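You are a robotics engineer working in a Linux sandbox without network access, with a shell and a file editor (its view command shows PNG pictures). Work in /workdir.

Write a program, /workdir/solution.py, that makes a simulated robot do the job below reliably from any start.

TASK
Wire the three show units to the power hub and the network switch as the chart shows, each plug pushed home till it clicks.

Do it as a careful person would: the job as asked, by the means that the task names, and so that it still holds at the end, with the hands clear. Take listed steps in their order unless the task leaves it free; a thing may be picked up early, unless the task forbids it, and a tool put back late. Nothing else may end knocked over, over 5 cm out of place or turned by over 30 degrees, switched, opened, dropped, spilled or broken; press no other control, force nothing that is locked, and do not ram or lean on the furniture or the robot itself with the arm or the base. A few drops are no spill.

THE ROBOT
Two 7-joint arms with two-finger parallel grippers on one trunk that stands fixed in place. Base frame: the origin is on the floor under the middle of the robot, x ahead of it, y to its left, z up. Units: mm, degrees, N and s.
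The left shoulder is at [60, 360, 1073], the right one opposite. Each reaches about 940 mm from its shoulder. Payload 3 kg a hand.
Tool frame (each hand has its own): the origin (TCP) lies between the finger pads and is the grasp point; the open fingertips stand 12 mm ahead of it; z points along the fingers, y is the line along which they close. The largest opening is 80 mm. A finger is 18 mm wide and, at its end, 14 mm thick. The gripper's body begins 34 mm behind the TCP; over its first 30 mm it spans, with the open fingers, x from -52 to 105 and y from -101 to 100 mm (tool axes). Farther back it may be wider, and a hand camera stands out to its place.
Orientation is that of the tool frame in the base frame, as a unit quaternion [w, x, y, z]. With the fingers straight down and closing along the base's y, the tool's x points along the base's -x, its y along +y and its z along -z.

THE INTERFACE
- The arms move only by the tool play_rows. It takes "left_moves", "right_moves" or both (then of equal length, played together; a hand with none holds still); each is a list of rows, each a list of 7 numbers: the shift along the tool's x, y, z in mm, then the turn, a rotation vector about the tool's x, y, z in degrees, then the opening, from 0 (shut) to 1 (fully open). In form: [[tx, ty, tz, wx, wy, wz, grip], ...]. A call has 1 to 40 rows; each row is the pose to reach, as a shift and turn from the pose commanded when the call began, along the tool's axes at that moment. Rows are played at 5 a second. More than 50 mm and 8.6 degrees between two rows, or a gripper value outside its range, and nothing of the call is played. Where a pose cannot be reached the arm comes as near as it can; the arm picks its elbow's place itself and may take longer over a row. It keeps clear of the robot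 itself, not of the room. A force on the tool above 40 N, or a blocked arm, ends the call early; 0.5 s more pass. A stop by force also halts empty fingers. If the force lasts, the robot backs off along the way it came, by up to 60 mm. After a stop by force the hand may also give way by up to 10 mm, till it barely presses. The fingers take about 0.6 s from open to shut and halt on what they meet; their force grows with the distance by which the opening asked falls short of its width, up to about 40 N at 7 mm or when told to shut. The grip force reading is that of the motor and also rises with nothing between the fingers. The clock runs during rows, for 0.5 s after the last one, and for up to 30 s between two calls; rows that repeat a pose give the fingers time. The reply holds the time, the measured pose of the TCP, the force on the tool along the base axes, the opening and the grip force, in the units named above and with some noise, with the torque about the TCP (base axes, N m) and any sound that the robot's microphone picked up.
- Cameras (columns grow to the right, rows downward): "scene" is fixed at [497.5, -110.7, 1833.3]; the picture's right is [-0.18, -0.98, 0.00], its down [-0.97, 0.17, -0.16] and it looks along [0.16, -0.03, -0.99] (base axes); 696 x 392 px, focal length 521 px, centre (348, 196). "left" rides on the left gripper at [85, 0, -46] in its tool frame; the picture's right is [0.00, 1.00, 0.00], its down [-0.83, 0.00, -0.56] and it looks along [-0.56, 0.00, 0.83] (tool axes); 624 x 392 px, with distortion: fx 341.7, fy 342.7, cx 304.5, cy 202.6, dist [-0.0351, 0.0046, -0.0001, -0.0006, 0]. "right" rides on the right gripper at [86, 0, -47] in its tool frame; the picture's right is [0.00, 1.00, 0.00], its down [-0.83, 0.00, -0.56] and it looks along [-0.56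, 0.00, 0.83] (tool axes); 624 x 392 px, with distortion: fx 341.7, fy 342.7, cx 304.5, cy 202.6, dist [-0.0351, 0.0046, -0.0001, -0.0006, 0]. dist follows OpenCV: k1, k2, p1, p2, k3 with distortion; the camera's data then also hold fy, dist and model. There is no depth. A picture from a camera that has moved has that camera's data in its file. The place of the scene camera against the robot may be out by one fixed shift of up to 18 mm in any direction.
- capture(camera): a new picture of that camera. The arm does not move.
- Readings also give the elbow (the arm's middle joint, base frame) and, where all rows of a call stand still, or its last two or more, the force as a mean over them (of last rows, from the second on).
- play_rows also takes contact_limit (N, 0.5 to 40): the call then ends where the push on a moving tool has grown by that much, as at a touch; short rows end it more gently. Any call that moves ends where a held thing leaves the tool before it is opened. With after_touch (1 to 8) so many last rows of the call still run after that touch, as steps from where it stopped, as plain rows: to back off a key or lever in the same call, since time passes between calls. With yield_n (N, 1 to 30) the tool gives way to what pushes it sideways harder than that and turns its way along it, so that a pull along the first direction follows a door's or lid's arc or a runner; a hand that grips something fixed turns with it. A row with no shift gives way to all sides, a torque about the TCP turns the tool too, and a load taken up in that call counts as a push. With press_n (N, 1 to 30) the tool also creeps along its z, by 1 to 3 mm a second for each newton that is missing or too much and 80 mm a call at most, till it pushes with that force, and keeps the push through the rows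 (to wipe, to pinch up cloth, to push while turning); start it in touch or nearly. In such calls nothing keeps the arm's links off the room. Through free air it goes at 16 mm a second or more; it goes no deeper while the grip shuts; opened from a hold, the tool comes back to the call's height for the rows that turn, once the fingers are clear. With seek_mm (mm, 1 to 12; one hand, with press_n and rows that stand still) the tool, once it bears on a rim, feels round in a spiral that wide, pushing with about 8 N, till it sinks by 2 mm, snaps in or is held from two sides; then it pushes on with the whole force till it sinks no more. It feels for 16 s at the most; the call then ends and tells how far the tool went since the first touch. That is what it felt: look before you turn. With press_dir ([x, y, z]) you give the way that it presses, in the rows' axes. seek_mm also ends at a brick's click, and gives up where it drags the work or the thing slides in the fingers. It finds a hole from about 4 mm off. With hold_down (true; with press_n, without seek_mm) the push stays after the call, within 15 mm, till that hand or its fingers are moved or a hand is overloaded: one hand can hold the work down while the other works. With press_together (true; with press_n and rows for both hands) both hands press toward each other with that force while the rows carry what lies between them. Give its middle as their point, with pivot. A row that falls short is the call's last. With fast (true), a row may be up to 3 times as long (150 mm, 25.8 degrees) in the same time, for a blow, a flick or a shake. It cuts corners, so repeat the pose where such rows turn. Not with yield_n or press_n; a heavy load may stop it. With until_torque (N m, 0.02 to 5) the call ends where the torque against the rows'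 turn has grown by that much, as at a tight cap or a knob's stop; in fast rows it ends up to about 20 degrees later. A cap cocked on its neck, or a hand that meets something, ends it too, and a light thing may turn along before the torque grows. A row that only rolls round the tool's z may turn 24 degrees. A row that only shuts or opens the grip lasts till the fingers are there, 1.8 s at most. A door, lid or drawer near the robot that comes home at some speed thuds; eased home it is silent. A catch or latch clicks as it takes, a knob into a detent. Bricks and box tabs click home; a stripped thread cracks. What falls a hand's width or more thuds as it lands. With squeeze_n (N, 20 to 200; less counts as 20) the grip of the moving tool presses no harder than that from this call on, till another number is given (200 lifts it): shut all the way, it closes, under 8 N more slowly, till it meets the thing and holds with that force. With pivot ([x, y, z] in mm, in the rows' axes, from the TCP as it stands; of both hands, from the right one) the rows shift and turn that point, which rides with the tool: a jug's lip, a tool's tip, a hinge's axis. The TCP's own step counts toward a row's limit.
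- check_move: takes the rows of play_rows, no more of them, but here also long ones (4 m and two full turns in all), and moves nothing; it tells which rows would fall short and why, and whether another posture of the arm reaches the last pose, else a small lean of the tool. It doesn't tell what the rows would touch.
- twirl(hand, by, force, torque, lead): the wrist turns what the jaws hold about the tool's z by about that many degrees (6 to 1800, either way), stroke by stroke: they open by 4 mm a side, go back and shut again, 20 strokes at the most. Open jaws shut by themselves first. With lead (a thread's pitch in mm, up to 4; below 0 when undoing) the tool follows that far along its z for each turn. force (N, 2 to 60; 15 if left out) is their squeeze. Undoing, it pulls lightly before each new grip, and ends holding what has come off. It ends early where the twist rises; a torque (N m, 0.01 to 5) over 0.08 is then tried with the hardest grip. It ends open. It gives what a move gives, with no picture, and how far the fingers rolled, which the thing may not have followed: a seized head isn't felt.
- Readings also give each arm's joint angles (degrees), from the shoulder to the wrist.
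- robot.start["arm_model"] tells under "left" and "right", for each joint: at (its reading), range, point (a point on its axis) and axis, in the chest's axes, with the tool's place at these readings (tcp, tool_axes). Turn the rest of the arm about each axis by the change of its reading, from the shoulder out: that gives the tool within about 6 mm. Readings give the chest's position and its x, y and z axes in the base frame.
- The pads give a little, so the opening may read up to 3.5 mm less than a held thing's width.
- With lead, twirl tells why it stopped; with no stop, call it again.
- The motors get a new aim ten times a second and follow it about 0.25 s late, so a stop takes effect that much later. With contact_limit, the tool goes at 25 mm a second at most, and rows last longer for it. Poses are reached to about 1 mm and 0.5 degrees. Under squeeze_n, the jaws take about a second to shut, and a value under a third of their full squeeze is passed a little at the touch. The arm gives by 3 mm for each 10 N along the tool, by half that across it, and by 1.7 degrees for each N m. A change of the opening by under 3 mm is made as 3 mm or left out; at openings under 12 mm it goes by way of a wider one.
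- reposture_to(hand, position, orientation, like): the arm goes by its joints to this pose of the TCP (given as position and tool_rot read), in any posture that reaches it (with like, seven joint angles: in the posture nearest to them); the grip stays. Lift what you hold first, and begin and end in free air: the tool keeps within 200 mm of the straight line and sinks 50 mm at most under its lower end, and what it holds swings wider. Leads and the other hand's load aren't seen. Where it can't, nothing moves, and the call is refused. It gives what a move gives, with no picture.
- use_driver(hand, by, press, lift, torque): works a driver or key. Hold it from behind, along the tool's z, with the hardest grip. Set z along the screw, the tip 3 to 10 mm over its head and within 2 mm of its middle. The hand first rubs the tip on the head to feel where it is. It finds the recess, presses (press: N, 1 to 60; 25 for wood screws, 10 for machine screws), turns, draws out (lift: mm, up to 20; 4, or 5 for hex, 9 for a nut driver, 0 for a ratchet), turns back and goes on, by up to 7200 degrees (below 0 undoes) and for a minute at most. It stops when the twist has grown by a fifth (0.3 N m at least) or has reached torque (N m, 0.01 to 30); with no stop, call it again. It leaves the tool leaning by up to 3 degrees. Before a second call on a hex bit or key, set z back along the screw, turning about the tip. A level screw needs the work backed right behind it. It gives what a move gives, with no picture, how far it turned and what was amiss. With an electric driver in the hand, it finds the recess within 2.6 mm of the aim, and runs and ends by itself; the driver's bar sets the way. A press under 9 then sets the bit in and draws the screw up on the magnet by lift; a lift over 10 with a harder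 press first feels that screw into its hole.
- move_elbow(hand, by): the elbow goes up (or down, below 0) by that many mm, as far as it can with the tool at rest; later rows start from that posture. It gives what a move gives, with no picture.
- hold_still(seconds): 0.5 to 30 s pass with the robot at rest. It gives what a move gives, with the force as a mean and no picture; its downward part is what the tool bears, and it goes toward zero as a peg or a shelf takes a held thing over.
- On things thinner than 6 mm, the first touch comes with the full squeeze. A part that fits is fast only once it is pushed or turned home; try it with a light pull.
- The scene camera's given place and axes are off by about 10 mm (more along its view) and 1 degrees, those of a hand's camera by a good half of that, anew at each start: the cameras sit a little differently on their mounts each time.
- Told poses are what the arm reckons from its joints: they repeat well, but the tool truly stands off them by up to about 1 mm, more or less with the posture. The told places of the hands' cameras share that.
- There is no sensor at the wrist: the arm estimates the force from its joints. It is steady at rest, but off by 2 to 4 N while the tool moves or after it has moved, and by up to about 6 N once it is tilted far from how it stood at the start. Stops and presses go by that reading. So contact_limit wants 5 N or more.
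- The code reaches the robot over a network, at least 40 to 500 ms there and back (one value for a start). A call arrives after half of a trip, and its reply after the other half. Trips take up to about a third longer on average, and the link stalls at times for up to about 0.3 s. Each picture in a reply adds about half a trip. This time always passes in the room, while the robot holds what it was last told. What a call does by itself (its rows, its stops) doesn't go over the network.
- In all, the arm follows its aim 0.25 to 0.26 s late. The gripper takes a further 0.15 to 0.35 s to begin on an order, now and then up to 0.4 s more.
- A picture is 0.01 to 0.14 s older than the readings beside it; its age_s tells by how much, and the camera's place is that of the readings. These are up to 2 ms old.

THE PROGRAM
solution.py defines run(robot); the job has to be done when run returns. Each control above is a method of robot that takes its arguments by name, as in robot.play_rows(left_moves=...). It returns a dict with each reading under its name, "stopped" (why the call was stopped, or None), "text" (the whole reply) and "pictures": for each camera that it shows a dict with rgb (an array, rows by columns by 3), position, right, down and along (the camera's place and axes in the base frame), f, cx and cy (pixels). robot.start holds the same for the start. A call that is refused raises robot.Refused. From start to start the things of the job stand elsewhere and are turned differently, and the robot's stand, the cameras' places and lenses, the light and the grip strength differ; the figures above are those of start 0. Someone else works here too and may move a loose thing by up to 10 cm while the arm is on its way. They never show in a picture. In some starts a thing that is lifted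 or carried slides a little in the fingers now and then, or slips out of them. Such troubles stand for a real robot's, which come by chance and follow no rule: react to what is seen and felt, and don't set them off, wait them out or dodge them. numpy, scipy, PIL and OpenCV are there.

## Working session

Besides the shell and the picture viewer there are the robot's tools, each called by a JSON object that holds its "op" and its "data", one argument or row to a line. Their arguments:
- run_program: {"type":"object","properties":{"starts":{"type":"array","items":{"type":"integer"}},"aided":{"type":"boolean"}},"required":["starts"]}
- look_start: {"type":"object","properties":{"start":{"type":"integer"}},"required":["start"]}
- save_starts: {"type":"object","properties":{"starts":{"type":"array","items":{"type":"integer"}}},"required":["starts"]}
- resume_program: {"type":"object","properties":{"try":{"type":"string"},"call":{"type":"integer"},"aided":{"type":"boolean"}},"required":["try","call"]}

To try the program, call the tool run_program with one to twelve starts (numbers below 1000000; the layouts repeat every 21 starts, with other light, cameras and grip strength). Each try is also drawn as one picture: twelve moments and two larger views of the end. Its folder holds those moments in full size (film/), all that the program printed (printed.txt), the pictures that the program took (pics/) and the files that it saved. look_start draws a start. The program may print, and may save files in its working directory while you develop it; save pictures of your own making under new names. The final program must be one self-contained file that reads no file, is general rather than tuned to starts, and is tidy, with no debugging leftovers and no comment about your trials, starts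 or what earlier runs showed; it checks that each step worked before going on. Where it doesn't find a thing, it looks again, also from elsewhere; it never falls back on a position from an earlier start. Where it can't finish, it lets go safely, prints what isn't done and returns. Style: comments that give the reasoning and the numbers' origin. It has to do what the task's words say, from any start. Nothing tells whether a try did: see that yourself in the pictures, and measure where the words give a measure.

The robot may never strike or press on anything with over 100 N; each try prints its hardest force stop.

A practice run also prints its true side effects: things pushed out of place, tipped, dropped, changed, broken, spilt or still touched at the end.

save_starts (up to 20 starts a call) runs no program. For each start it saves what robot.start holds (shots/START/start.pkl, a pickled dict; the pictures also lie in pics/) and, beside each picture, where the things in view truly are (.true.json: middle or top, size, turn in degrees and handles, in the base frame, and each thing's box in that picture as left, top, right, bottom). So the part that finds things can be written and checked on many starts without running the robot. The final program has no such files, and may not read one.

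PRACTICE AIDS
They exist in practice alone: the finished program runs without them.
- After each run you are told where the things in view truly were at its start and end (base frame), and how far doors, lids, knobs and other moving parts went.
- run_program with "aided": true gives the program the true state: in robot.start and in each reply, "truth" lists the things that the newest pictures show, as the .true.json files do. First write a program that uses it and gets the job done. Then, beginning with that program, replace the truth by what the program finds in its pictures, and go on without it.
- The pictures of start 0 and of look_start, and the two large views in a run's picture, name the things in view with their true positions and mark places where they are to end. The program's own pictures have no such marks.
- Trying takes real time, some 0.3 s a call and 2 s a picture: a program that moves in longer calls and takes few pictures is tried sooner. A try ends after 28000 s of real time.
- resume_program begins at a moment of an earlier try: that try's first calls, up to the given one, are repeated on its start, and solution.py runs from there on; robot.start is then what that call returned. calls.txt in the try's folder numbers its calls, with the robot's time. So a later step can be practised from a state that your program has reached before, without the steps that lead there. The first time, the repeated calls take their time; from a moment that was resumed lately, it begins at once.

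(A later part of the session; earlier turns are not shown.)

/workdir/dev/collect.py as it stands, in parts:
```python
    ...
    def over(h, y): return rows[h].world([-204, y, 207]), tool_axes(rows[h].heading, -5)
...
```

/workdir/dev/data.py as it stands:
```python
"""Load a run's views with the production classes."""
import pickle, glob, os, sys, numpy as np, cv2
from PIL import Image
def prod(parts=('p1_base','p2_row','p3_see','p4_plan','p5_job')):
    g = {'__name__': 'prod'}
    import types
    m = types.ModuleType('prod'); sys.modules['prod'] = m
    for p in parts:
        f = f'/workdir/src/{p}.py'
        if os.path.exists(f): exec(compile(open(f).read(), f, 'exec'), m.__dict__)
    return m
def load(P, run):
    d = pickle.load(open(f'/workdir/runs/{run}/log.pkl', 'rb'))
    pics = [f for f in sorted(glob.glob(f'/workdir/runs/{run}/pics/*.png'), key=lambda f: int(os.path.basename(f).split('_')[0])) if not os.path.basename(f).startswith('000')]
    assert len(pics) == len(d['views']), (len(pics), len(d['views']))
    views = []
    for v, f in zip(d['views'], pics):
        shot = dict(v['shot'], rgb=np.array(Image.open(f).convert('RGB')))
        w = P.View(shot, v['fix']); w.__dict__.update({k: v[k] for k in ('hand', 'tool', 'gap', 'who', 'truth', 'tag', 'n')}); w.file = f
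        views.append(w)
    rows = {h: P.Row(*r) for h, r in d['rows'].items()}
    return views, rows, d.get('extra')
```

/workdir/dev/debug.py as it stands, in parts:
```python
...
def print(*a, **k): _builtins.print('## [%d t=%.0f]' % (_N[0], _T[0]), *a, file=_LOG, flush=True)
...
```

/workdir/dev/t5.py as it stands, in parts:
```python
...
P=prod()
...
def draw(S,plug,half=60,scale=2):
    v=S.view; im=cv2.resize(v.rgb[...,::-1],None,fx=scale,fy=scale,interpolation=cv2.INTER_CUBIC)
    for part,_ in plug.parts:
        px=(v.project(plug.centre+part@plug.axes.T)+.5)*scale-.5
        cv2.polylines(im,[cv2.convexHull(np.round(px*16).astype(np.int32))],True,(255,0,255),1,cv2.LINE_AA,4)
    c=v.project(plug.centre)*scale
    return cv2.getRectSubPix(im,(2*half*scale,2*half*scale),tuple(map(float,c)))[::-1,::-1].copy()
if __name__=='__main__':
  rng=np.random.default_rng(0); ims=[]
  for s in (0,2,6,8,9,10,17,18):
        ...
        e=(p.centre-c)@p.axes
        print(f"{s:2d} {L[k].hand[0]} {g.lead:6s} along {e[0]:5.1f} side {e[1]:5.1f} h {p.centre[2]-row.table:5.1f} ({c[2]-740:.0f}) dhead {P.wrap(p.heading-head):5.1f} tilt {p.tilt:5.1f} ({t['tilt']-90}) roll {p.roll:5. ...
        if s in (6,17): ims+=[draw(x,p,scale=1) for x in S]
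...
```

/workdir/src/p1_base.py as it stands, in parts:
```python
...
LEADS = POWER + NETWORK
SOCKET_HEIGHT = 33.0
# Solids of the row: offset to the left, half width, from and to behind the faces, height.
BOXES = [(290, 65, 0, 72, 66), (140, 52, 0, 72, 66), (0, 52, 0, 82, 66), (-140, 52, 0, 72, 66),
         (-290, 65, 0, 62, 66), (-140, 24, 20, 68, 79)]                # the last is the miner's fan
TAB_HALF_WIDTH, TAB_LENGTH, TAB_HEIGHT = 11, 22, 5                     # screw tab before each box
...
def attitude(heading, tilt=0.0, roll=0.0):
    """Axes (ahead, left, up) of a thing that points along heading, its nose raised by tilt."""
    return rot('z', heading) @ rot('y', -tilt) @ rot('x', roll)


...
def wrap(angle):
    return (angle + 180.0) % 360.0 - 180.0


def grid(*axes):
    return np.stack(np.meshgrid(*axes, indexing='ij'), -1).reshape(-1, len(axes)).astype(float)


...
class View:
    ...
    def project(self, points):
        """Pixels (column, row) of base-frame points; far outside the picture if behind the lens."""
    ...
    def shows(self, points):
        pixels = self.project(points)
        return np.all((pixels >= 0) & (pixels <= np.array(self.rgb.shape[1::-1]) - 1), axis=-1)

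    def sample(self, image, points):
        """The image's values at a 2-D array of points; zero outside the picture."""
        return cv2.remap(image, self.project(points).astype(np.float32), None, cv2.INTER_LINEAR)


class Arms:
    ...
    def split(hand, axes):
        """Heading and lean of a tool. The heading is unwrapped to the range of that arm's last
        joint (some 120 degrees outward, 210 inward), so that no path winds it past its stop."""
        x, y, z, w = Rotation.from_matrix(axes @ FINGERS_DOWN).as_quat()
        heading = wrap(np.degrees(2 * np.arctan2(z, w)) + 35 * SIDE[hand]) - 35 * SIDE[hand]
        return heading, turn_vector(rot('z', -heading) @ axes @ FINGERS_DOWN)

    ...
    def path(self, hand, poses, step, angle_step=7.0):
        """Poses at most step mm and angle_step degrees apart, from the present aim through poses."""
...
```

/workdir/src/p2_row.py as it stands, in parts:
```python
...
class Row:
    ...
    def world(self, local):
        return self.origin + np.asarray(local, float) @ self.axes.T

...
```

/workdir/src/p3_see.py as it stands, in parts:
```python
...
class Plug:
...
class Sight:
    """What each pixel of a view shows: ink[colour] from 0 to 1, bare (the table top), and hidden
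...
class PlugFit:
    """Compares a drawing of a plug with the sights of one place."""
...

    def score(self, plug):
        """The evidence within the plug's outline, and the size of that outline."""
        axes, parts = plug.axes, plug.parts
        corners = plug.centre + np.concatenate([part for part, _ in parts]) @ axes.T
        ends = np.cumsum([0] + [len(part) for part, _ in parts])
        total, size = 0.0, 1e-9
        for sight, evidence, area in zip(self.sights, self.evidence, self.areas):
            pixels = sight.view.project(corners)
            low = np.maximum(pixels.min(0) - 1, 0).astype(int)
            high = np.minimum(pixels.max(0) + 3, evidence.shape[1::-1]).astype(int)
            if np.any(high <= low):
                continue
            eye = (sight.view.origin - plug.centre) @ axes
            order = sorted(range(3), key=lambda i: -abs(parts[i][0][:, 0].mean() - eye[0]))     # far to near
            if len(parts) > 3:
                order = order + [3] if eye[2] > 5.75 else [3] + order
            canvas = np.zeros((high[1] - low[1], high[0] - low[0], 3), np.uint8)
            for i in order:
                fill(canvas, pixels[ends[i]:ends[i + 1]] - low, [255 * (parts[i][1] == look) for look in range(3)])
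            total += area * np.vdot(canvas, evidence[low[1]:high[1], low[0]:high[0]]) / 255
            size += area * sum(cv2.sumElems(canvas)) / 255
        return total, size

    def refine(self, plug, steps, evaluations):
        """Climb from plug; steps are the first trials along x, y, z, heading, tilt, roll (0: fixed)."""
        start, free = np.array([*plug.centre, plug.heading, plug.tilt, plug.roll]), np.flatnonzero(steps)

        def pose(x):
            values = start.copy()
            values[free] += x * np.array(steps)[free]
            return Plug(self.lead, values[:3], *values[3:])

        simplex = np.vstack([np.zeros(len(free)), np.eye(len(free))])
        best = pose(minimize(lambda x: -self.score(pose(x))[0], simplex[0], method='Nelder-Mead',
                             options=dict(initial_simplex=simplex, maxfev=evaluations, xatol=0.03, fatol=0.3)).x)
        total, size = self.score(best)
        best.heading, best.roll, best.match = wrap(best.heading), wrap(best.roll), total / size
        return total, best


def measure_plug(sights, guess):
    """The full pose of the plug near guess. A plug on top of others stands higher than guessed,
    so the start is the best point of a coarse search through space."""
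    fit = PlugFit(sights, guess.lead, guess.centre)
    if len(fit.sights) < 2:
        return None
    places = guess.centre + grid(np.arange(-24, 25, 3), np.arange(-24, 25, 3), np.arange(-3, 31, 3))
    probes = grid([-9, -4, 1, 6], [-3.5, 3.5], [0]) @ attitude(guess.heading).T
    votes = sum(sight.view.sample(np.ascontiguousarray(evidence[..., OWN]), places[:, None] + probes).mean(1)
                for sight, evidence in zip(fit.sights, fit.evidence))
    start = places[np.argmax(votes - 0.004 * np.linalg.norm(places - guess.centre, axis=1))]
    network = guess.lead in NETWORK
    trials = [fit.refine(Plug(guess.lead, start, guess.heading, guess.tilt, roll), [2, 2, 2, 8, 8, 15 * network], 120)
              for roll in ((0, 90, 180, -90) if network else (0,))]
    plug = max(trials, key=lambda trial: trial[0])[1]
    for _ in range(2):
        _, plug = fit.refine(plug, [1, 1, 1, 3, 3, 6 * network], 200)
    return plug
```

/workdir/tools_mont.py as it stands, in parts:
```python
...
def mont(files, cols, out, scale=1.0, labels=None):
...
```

View /workdir/v/a.png

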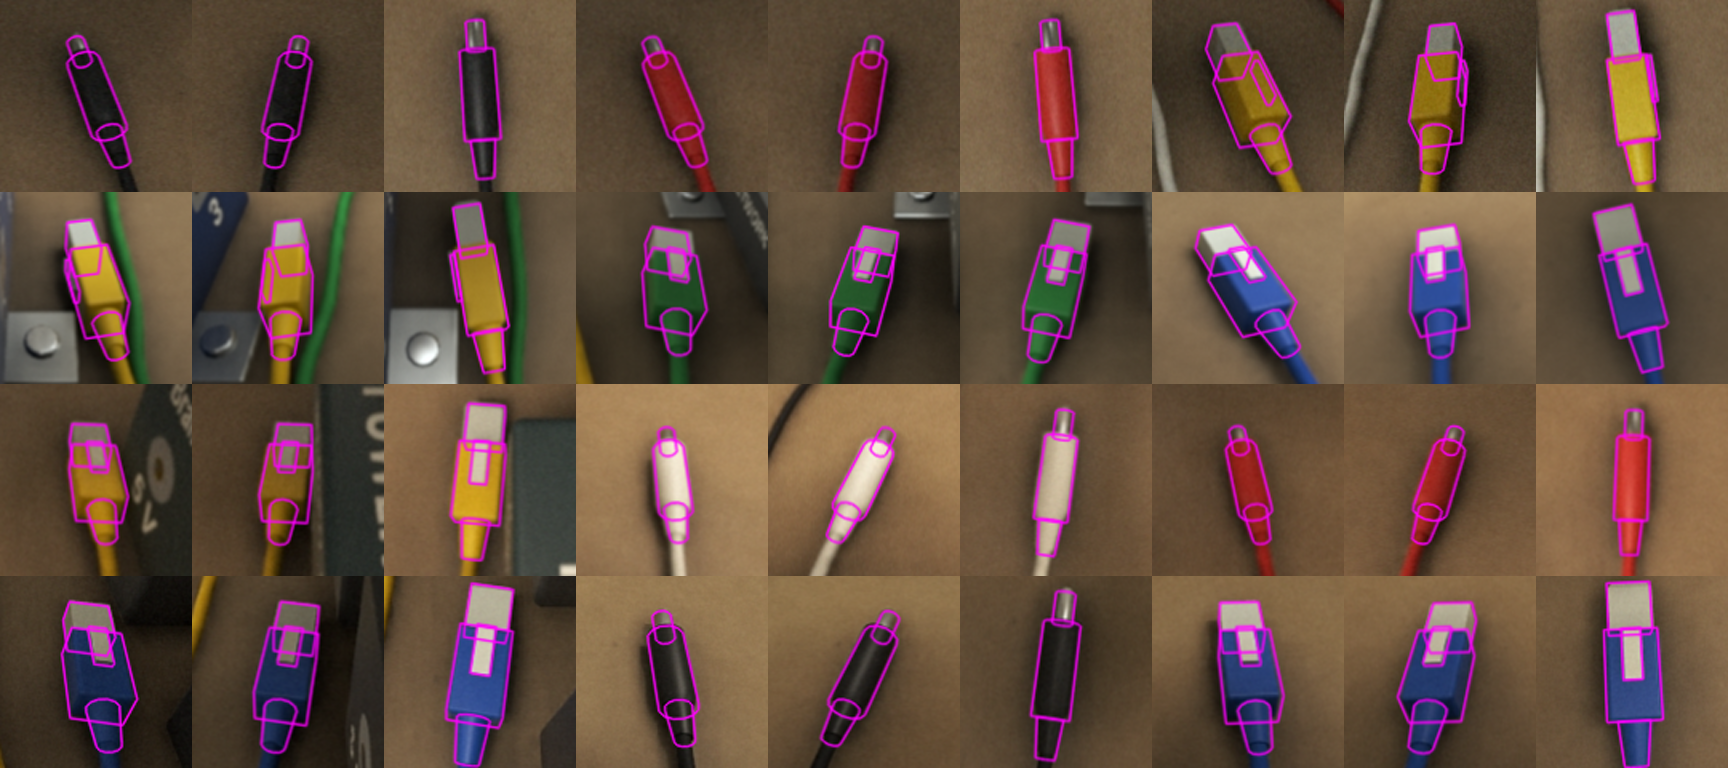

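```bash
cd /workdir && python3 - <<'EOF'
s=open('src/p3_see.py').read()
s=s.replace('''    def score(self, plug):
        """The evidence within the plug's outline, and the size of that outline."""
        axes, parts = plug.axes, plug.parts
        corners = plug.centre + np.concatenate([part for part, _ in parts]) @ axes.T
''','''    def score(self, plug, swell=0.0):
        """The evidence within the plug's outline, and the size of that outline. Blur and shade
        make a plug look thicker or thinner; swell (mm) takes that up, or the pose would."""
        axes, parts = plug.axes, plug.parts
        corners = np.concatenate([part for part, _ in parts])
        corners = corners * (1 + swell / np.maximum(np.hypot(corners[:, 1:2], corners[:, 2:]), 2) * [0.15, 1, 1])
        corners = plug.centre + corners @ axes.T
''')
s=s.replace('''        start, free = np.array([*plug.centre, plug.heading, plug.tilt, plug.roll]), np.flatnonzero(steps)
''','''        start, free = np.array([*plug.centre, plug.heading, plug.tilt, plug.roll, -0.4]), np.flatnonzero(steps)
''')
s=s.replace("return Plug(self.lead, values[:3], *values[3:])","return Plug(self.lead, values[:3], *values[3:6]), np.clip(values[6], -1.2, 0.6)")
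s=s.replace('''        best = pose(minimize(lambda x: -self.score(pose(x))[0], simplex[0], method='Nelder-Mead',
                             options=dict(initial_simplex=simplex, maxfev=evaluations, xatol=0.03, fatol=0.3)).x)
        total, size = self.score(best)
''','''        best, swell = pose(minimize(lambda x: -self.score(*pose(x))[0], simplex[0], method='Nelder-Mead',
                                    options=dict(initial_simplex=simplex, maxfev=evaluations, xatol=0.03, fatol=0.3)).x)
        total, size = self.score(best, swell)
        best.swell = swell
''')
s=s.replace("[1, 1, 1, 3, 3, 6 * network], 200","[1, 1, 1, 3, 3, 6 * network, 0.3], 250")
open('src/p3_see.py','w').write(s)
s=open('dev/t5.py').read()
s=s.replace('''        print(f"{s:2d}''','''        if abs(P.wrap(p.heading-head))<20 and c[2]<770: E.append((g.lead,e[0],p.centre[2]-row.table-(5.1 if g.lead in P.POWER else 5.8+(c[2]>746.5)*.6),p.tilt-t['tilt']+90,p.swell,p.match,row.table-740))
        if 0: print(f"{s:2d}''').replace("rng=np.random.default_rng(0);","rng=np.random.default_rng(0); E=[];")
s+='''  for c in P.LEADS:
    a=np.array([e[1:] for e in E if e[0]==c]); print(c,len(a),'along,h,tilt,swell,match,tab mean',a.mean(0).round(2),'sd',a.std(0).round(2),'tilts',a[:,2].round(0))
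'''
open('dev/t5.py','w').write(s)
EOF
python3 dev/t5.py
```

```text
red 5 along,h,tilt,swell,match,tab mean [-1.36 -0.91  0.03 -0.28  0.85 -0.05] sd [0.91 0.25 0.46 0.07 0.01 0.46] tilts [ 0.  0.  0.  1. -1.]
white 11 along,h,tilt,swell,match,tab mean [-1.38  0.28  0.06 -0.7   0.68  0.04] sd [0.94 0.51 0.64 0.26 0.11 0.44] tilts [-1. -0.  1.  0.  1.  0.  1. -1.  0. -0. -0.]
black 12 along,h,tilt,swell,match,tab mean [-1.12 -0.5   1.03 -0.61  0.74  0.63] sd [0.8  0.38 0.45 0.18 0.07 0.69] tilts [1. 1. 1. 1. 0. 2. 1. 2. 1. 1. 1. 1.]
yellow 6 along,h,tilt,swell,match,tab mean [ 0.15 -0.91 -1.51 -0.46  0.68  0.44] sd [1.02 0.55 1.07 0.19 0.06 0.73] tilts [-1. -1. -0. -2. -1. -4.]
green 1 along,h,tilt,swell,match,tab mean [-1.09 -1.06 -1.36 -0.76  0.7   1.92] sd [0. 0. 0. 0. 0. 0.] tilts [-1.]
blue 8 along,h,tilt,swell,match,tab mean [-0.16 -1.14 -1.33 -0.41  0.83  1.21] sd [0.69 0.41 1.09 0.08 0.03 0.42] tilts [-1. -0. -3. -1. -0. -1. -3. -1.]
```

```bash
cd /workdir && sed -i 's/^SOCKET_HEIGHT = 33.0/SOCKET_HEIGHT = 34.0/; s/, 72, 66)/, 72, 67)/g; s/, 82, 66)/, 82, 67)/; s/, 62, 66)/, 62, 67)/; s/, 68, 79)/, 68, 80)/' src/p1_base.py && sed -i '/best.swell = swell/d' src/p3_see.py && cat >> src/p3_see.py <<'EOF'


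def plan_view(row, sights, layer, height):
    """layer(sight) seen from above, on a level plane at 2 mm a cell; NaN where no sight shows it.
    Returns one map for each sight, and the cells in the row's axes."""
    xs, ys = np.arange(-340, 101, 2), np.arange(-640, 641, 2)
    cells = grid(xs, ys, [height]).reshape(len(xs), len(ys), 3)
    points = row.world(cells)
    return np.array([np.where(s.view.shows(points), s.view.sample(layer(s).astype(np.float32), points), np.nan)
                     for s in sights]), cells


def measure_table(views, row):
    """Low and high corner of the table top in the row's axes: where its colour ends."""
    before_row = np.array([[-180, -380, 0], [0, 380, 0]], float)
    maps, cells = plan_view(row, [Sight(view, row, before_row) for view in views], lambda s: s.bare, 0)
    bare, x, y = np.nan_to_num(maps).max(0), cells[:, 0, 0], cells[0, :, 1]
    beyond_x = x[(np.median(bare[:, abs(y) < 380], axis=1) < 0.3) & (x < -180)]
    beyond_y = y[(np.median(bare[(x > -180) & (x < -30)], axis=0) < 0.3) & (abs(y) > 380)]
    return np.array([[beyond_x.max(initial=x[0]) + 5, beyond_y[beyond_y < 0].max(initial=y[0]) + 5, 0],
                     [150, beyond_y[beyond_y > 0].min(initial=y[-1]) - 5, 0]])


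def spot_plugs(sights, row, lead, seated):
    """Plugs of a lead that lie on the table, best first. A plug is the thickest part of its lead;
    each thick spot is tried against the plug's outline. seated: places of plugs to pass over."""
    found = []
    maps, cells = plan_view(row, sights, lambda s: s.ink[lead], 6)
    for sight, ink in zip(sights, maps):
        thickness = cv2.GaussianBlur(np.nan_to_num(ink), (0, 0), 2.0)
        for _ in range(4):
            _, peak, _, (column, line) = cv2.minMaxLoc(thickness)
            if peak < 0.35:
                break
            cv2.circle(thickness, (column, line), 14, 0, -1)
            place = row.world(cells[line, column])
            if any(np.linalg.norm(np.diff(sight.view.project(np.array([place, other])), axis=0)) < 22 for other in seated):
                continue
            fit = PlugFit([sight], lead, place)
            if not fit.sights:
                continue
            heading = max(range(0, 360, 15), key=lambda h: fit.score(Plug(lead, place, h), -0.4)[0])
            trials = [fit.refine(Plug(lead, place, heading + half), [3, 3, 0, 8], 45)[1] for half in (0, 180)]
            for plug in trials:                                    # the cord leaves at the back only
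                fan = np.array([grid([30, 36, 42], [0], [0]) @ attitude(plug.heading + a).T for a in range(-20, 21, 4)])
                ahead, behind = (sight.view.sample(sight.ink[lead], plug.centre + k * fan).max(0).mean() for k in (1, -1))
                plug.match += 0.25 * (behind - 1) - 0.4 * ahead
            found.append(max(trials, key=lambda plug: plug.match))
    plugs = []
    for plug in sorted(found, key=lambda plug: -plug.match):
        twin = any(np.linalg.norm(plug.centre - other.centre) < 30 + 40 * (abs(wrap(plug.heading - other.heading)) < 45)
                   for other in plugs)
        if plug.match > -0.5 and not twin:
            plugs.append(plug)
    return plugs
EOF
cat > dev/t6.py <<'EOF'
import sys,time; sys.path[:0]=['/workdir','/workdir/dev']
from data import *; from tools_mont import mont
P=prod()
for s in (0,2,6,8,9,10,17,18):
    views,rows,_=load(P,f'008_start{s}'); row=rows['left']
    O=[v for v in views if v.tag=='over']; t0=time.time()
    table=P.measure_table(O,row)
    S=[P.Sight(v,rows[v.hand],table) for v in O]
    T={(t['name'].split()[0],*t['centre']):t for v in O for t in v.truth if 'plug' in t['name']}
    out=[]
    for lead in P.LEADS:
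        o=[]
        for p in P.spot_plugs(S,row,lead,[])[:3]:
            c=[(np.linalg.norm(p.centre[:2]-k[1:3]),P.wrap(p.heading-t['yaw']-90)) for k,t in T.items() if k[0]==lead]
            d,h=min(c) if c else (999,0)
            o.append(f'{p.match:.2f}'+(f'({d:.0f},{h:.0f})' if d<30 else '(?)'))
        out.append(lead[:3]+' '+' '.join(o))
    print(s,table[:,:2].ravel(),f'{time.time()-t0:.1f}s',' | '.join(out))
EOF
python3 dev/t6.py
```

```text
0 [-273. -547.  150.  547.] 2.9s red 0.74(4,2) 0.72(1,-0) 0.21(?) | whi 0.87(2,-5) 0.79(2,-0) 0.54(?) | bla 0.72(3,1) 0.62(2,-1) -0.35(?) | yel 0.54(3,1) 0.40(4,-3) 0.24(?) | gre 0.57(?) 0.53(?) -0.44(?) | blu 0.80(1,-0) 0.79(1,-1) -0.24(?)
2 [-271. -547.  150.  547.] 2.8s red 0.75(2,1) 0.74(1,-1) 0.30(?) | whi 0.84(1,1) 0.82(2,1) 0.21(?) | bla 0.80(2,0) 0.71(3,1) -0.50(?) | yel 0.66(2,1) 0.51(?) 0.49(0,-2) | gre 0.60(?) 0.57(?) 0.30(?) | blu 0.78(1,-1) 0.64(2,-2) 0.40(?)
6 [-271. -549.  150.  547.] 2.8s red 0.76(2,1) 0.75(1,-0) | whi 0.93(1,0) 0.90(3,0) 0.30(?) | bla 0.82(2,0) 0.81(2,-1) -0.41(?) | yel 0.52(3,79) 0.44(?) 0.35(1,-92) | gre 0.67(?) 0.56(2,-2) 0.13(?) | blu 0.84(1,-0) 0.80(3,2) 0.30(?)
8 [-271. -547.  150.  547.] 2.7s red 0.79(1,1) 0.74(3,-2) 0.16(?) | whi 0.94(2,-1) 0.88(0,-0) 0.30(?) | bla 0.78(1,0) 0.63(2,-1) -0.45(?) | yel 0.64(2,-1) 0.63(2,1) 0.40(?) | gre 0.62(?) 0.54(?) 0.26(?) | blu 0.81(1,-0) 0.73(2,-1) 0.18(?)
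9 [-273. -547.  150.  547.] 2.8s red 0.72(1,-1) 0.72(4,0) -0.04(?) | whi 0.87(7,0) 0.86(1,0) 0.23(?) | bla 0.62(2,-1) 0.48(8,177) 0.28(?) | yel 0.52(1,3) 0.48(1,-3) 0.00(?) | gre 0.75(6,2) 0.66(2,-1) -0.09(?) | blu 0.75(2,5) 0.56(?) 0.52(?)
10 [-273. -547.  150.  547.] 2.8s red 0.74(1,2) 0.74(2,-0) -0.00(?) | whi 0.83(2,0) 0.76(2,-0) 0.34(?) | bla 0.78(1,-0) 0.62(2,-1) | yel 0.51(1,3) 0.48(1,-3) -0.10(?) | gre 0.72(3,4) 0.52(1,-3) | blu 0.84(3,-3) 0.75(?) 0.73(1,1)
17 [-273. -547.  150.  547.] 2.7s red 0.78(4,2) 0.77(1,-1) | whi 0.93(4,-0) 0.92(1,-0) 0.27(?) | bla 0.71(2,2) 0.53(2,-1) | yel 0.60(2,3) 0.53(1,3) 0.13(?) | gre 0.68(?) 0.61(?) 0.17(?) | blu 0.84(3,1) 0.76(2,2) 0.05(?)
18 [-271. -547.  150.  547.] 2.8s red 0.85(1,-0) 0.82(4,1) | whi 0.89(3,1) 0.82(2,1) 0.19(?) | bla 0.73(2,0) 0.60(4,1) | yel 0.57(0,-1) 0.50(1,2) 0.25(?) | gre 0.59(?) 0.47(2,-4) -0.05(?) | blu 0.43(3,-100) 0.37(2,70) -0.31(?)
```

```bash
cd /workdir && cat > dev/t7.py <<'EOF'
import sys,time; sys.path[:0]=['/workdir','/workdir/dev']
from data import *; from tools_mont import mont
from t5 import draw,P
ims=[];lab=[]
for s in (0,2,6,8,9,10,17,18):
    views,rows,_=load(P,f'008_start{s}'); row=rows['left']
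    O=[v for v in views if v.tag=='over']
    table=P.measure_table(O,row)
    S=[P.Sight(v,rows[v.hand],table) for v in O]
    T={(t['name'].split()[0],*t['centre']):t for v in O for t in v.truth if 'plug' in t['name']}
    for lead in P.LEADS:
      for x in S:
        for p in P.spot_plugs([x],row,lead,[])[:3]:
            c=[(np.linalg.norm(p.centre[:2]-k[1:3]),P.wrap(p.heading-t['yaw']-90)) for k,t in T.items() if k[0]==lead]
            d,h=min(c) if c else (999,0)
            if (d>20 and p.match>0.25 and lead!='green') or (d<20 and (p.match<0.45 or abs(h)>20)):
                ims.append(draw(x,p,half=45,scale=2)); lab.append(f'{s} {lead} {p.match:.2f} {"T" if d<20 else "F"}')
mont(ims,10,'v/a.png',1,lab)
EOF
python3 dev/t7.py
```

```text
(no output)
```

View /workdir/v/a.png

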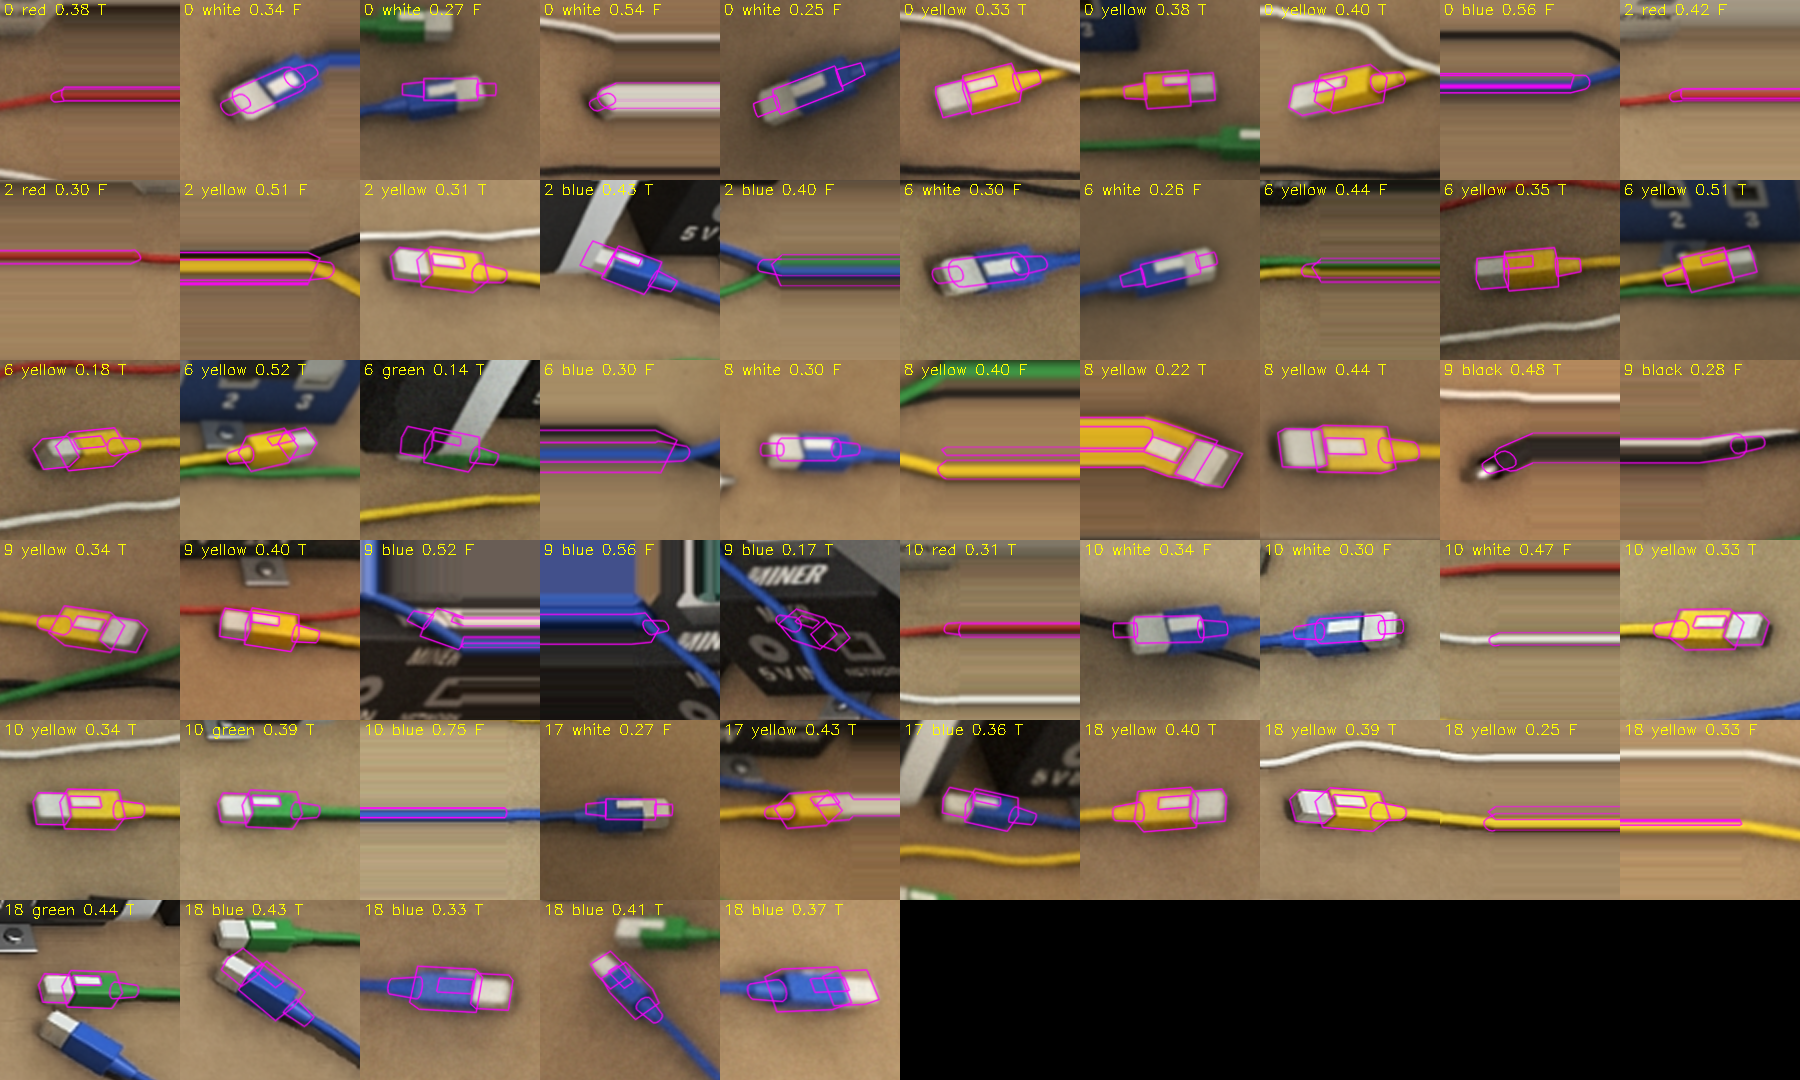

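```bash
cd /workdir && python3 - <<'EOF'
s=open('src/p3_see.py').read()
s=s.replace('''                plug.match += 0.25 * (behind - 1) - 0.4 * ahead
            found.append(max(trials, key=lambda plug: plug.match))
''','''                plug.match += 0.4 * (behind - ahead - 1)
            plug = max(trials, key=lambda plug: plug.match)
            if sight.view.shows(plug.centre + grid([-32, 26], [0], [0]) @ plug.axes.T).all():
                found.append(plug)
''')
open('src/p3_see.py','w').write(s)
EOF
python3 dev/t6.py
```

```text
0 [-273. -547.  150.  547.] 2.8s red 0.74(4,2) 0.72(1,-0) | whi 0.87(2,-5) 0.79(2,-0) 0.17(?) | bla 0.72(3,1) 0.61(2,-1) -0.39(?) | yel 0.54(3,1) 0.31(4,-3) -0.25(?) | gre 0.54(?) 0.53(?) | blu 0.80(1,-0) 0.74(2,1) -0.24(?)
2 [-271. -547.  150.  547.] 2.7s red 0.75(2,1) 0.74(1,-1) -0.11(?) | whi 0.84(1,1) 0.82(2,1) 0.09(?) | bla 0.80(2,0) 0.71(3,1) | yel 0.66(2,1) 0.49(0,-2) -0.29(?) | gre 0.60(?) 0.57(?) | blu 0.75(2,2) 0.64(2,-2) -0.35(?)
6 [-271. -549.  150.  547.] 2.8s red 0.76(2,1) 0.75(1,-0) | whi 0.93(1,0) 0.90(3,0) 0.17(?) | bla 0.82(2,0) 0.81(2,-1) -0.44(?) | yel 0.52(3,79) 0.35(1,-92) -0.09(?) | gre 0.56(2,-2) 0.56(?) 0.13(?) | blu 0.84(1,-0) 0.79(1,1) -0.44(?)
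8 [-271. -547.  150.  547.] 2.7s red 0.79(1,1) 0.74(3,-2) -0.17(?) | whi 0.94(2,-1) 0.88(0,-0) 0.20(?) | bla 0.78(1,0) 0.59(2,-1) -0.46(?) | yel 0.64(2,-1) 0.63(2,1) -0.30(?) | gre 0.62(?) 0.54(?) -0.33(?) | blu 0.81(1,-0) 0.73(2,-1) -0.21(?)
9 [-273. -547.  150.  547.] 2.8s red 0.72(1,-1) 0.72(4,0) | whi 0.87(7,0) 0.86(1,0) 0.16(?) | bla 0.59(3,-0) 0.46(1,1) 0.16(?) | yel 0.52(1,3) 0.48(1,-3) | gre 0.75(6,2) 0.66(2,-1) -0.09(?) | blu 0.71(1,1) 0.22(?) 0.12(?)
10 [-273. -547.  150.  547.] 2.8s red 0.74(1,2) 0.74(2,-0) | whi 0.83(2,0) 0.76(2,-0) 0.23(?) | bla 0.78(1,-0) 0.61(2,-1) | yel 0.51(1,3) 0.48(1,-3) | gre 0.54(2,3) 0.52(1,-3) | blu 0.84(3,-3) 0.73(1,1)
17 [-273. -547.  150.  547.] 2.6s red 0.75(2,1) 0.72(0,-1) | whi 0.93(4,-0) 0.92(1,-0) 0.19(?) | bla 0.68(2,2) 0.45(2,-1) | yel 0.60(2,3) 0.53(1,3) 0.13(?) | gre 0.68(?) 0.61(?) | blu 0.71(1,2) 0.68(2,-1) 0.05(?)
18 [-271. -547.  150.  547.] 2.8s red 0.75(2,0) 0.74(1,-1) | whi 0.89(3,1) 0.82(2,1) 0.04(?) | bla 0.73(2,0) 0.57(4,1) | yel 0.57(0,-1) 0.50(1,2) -0.17(?) | gre 0.51(?) 0.47(2,-4) -0.05(?) | blu 0.43(3,-100) 0.37(2,70) -0.31(?)
```

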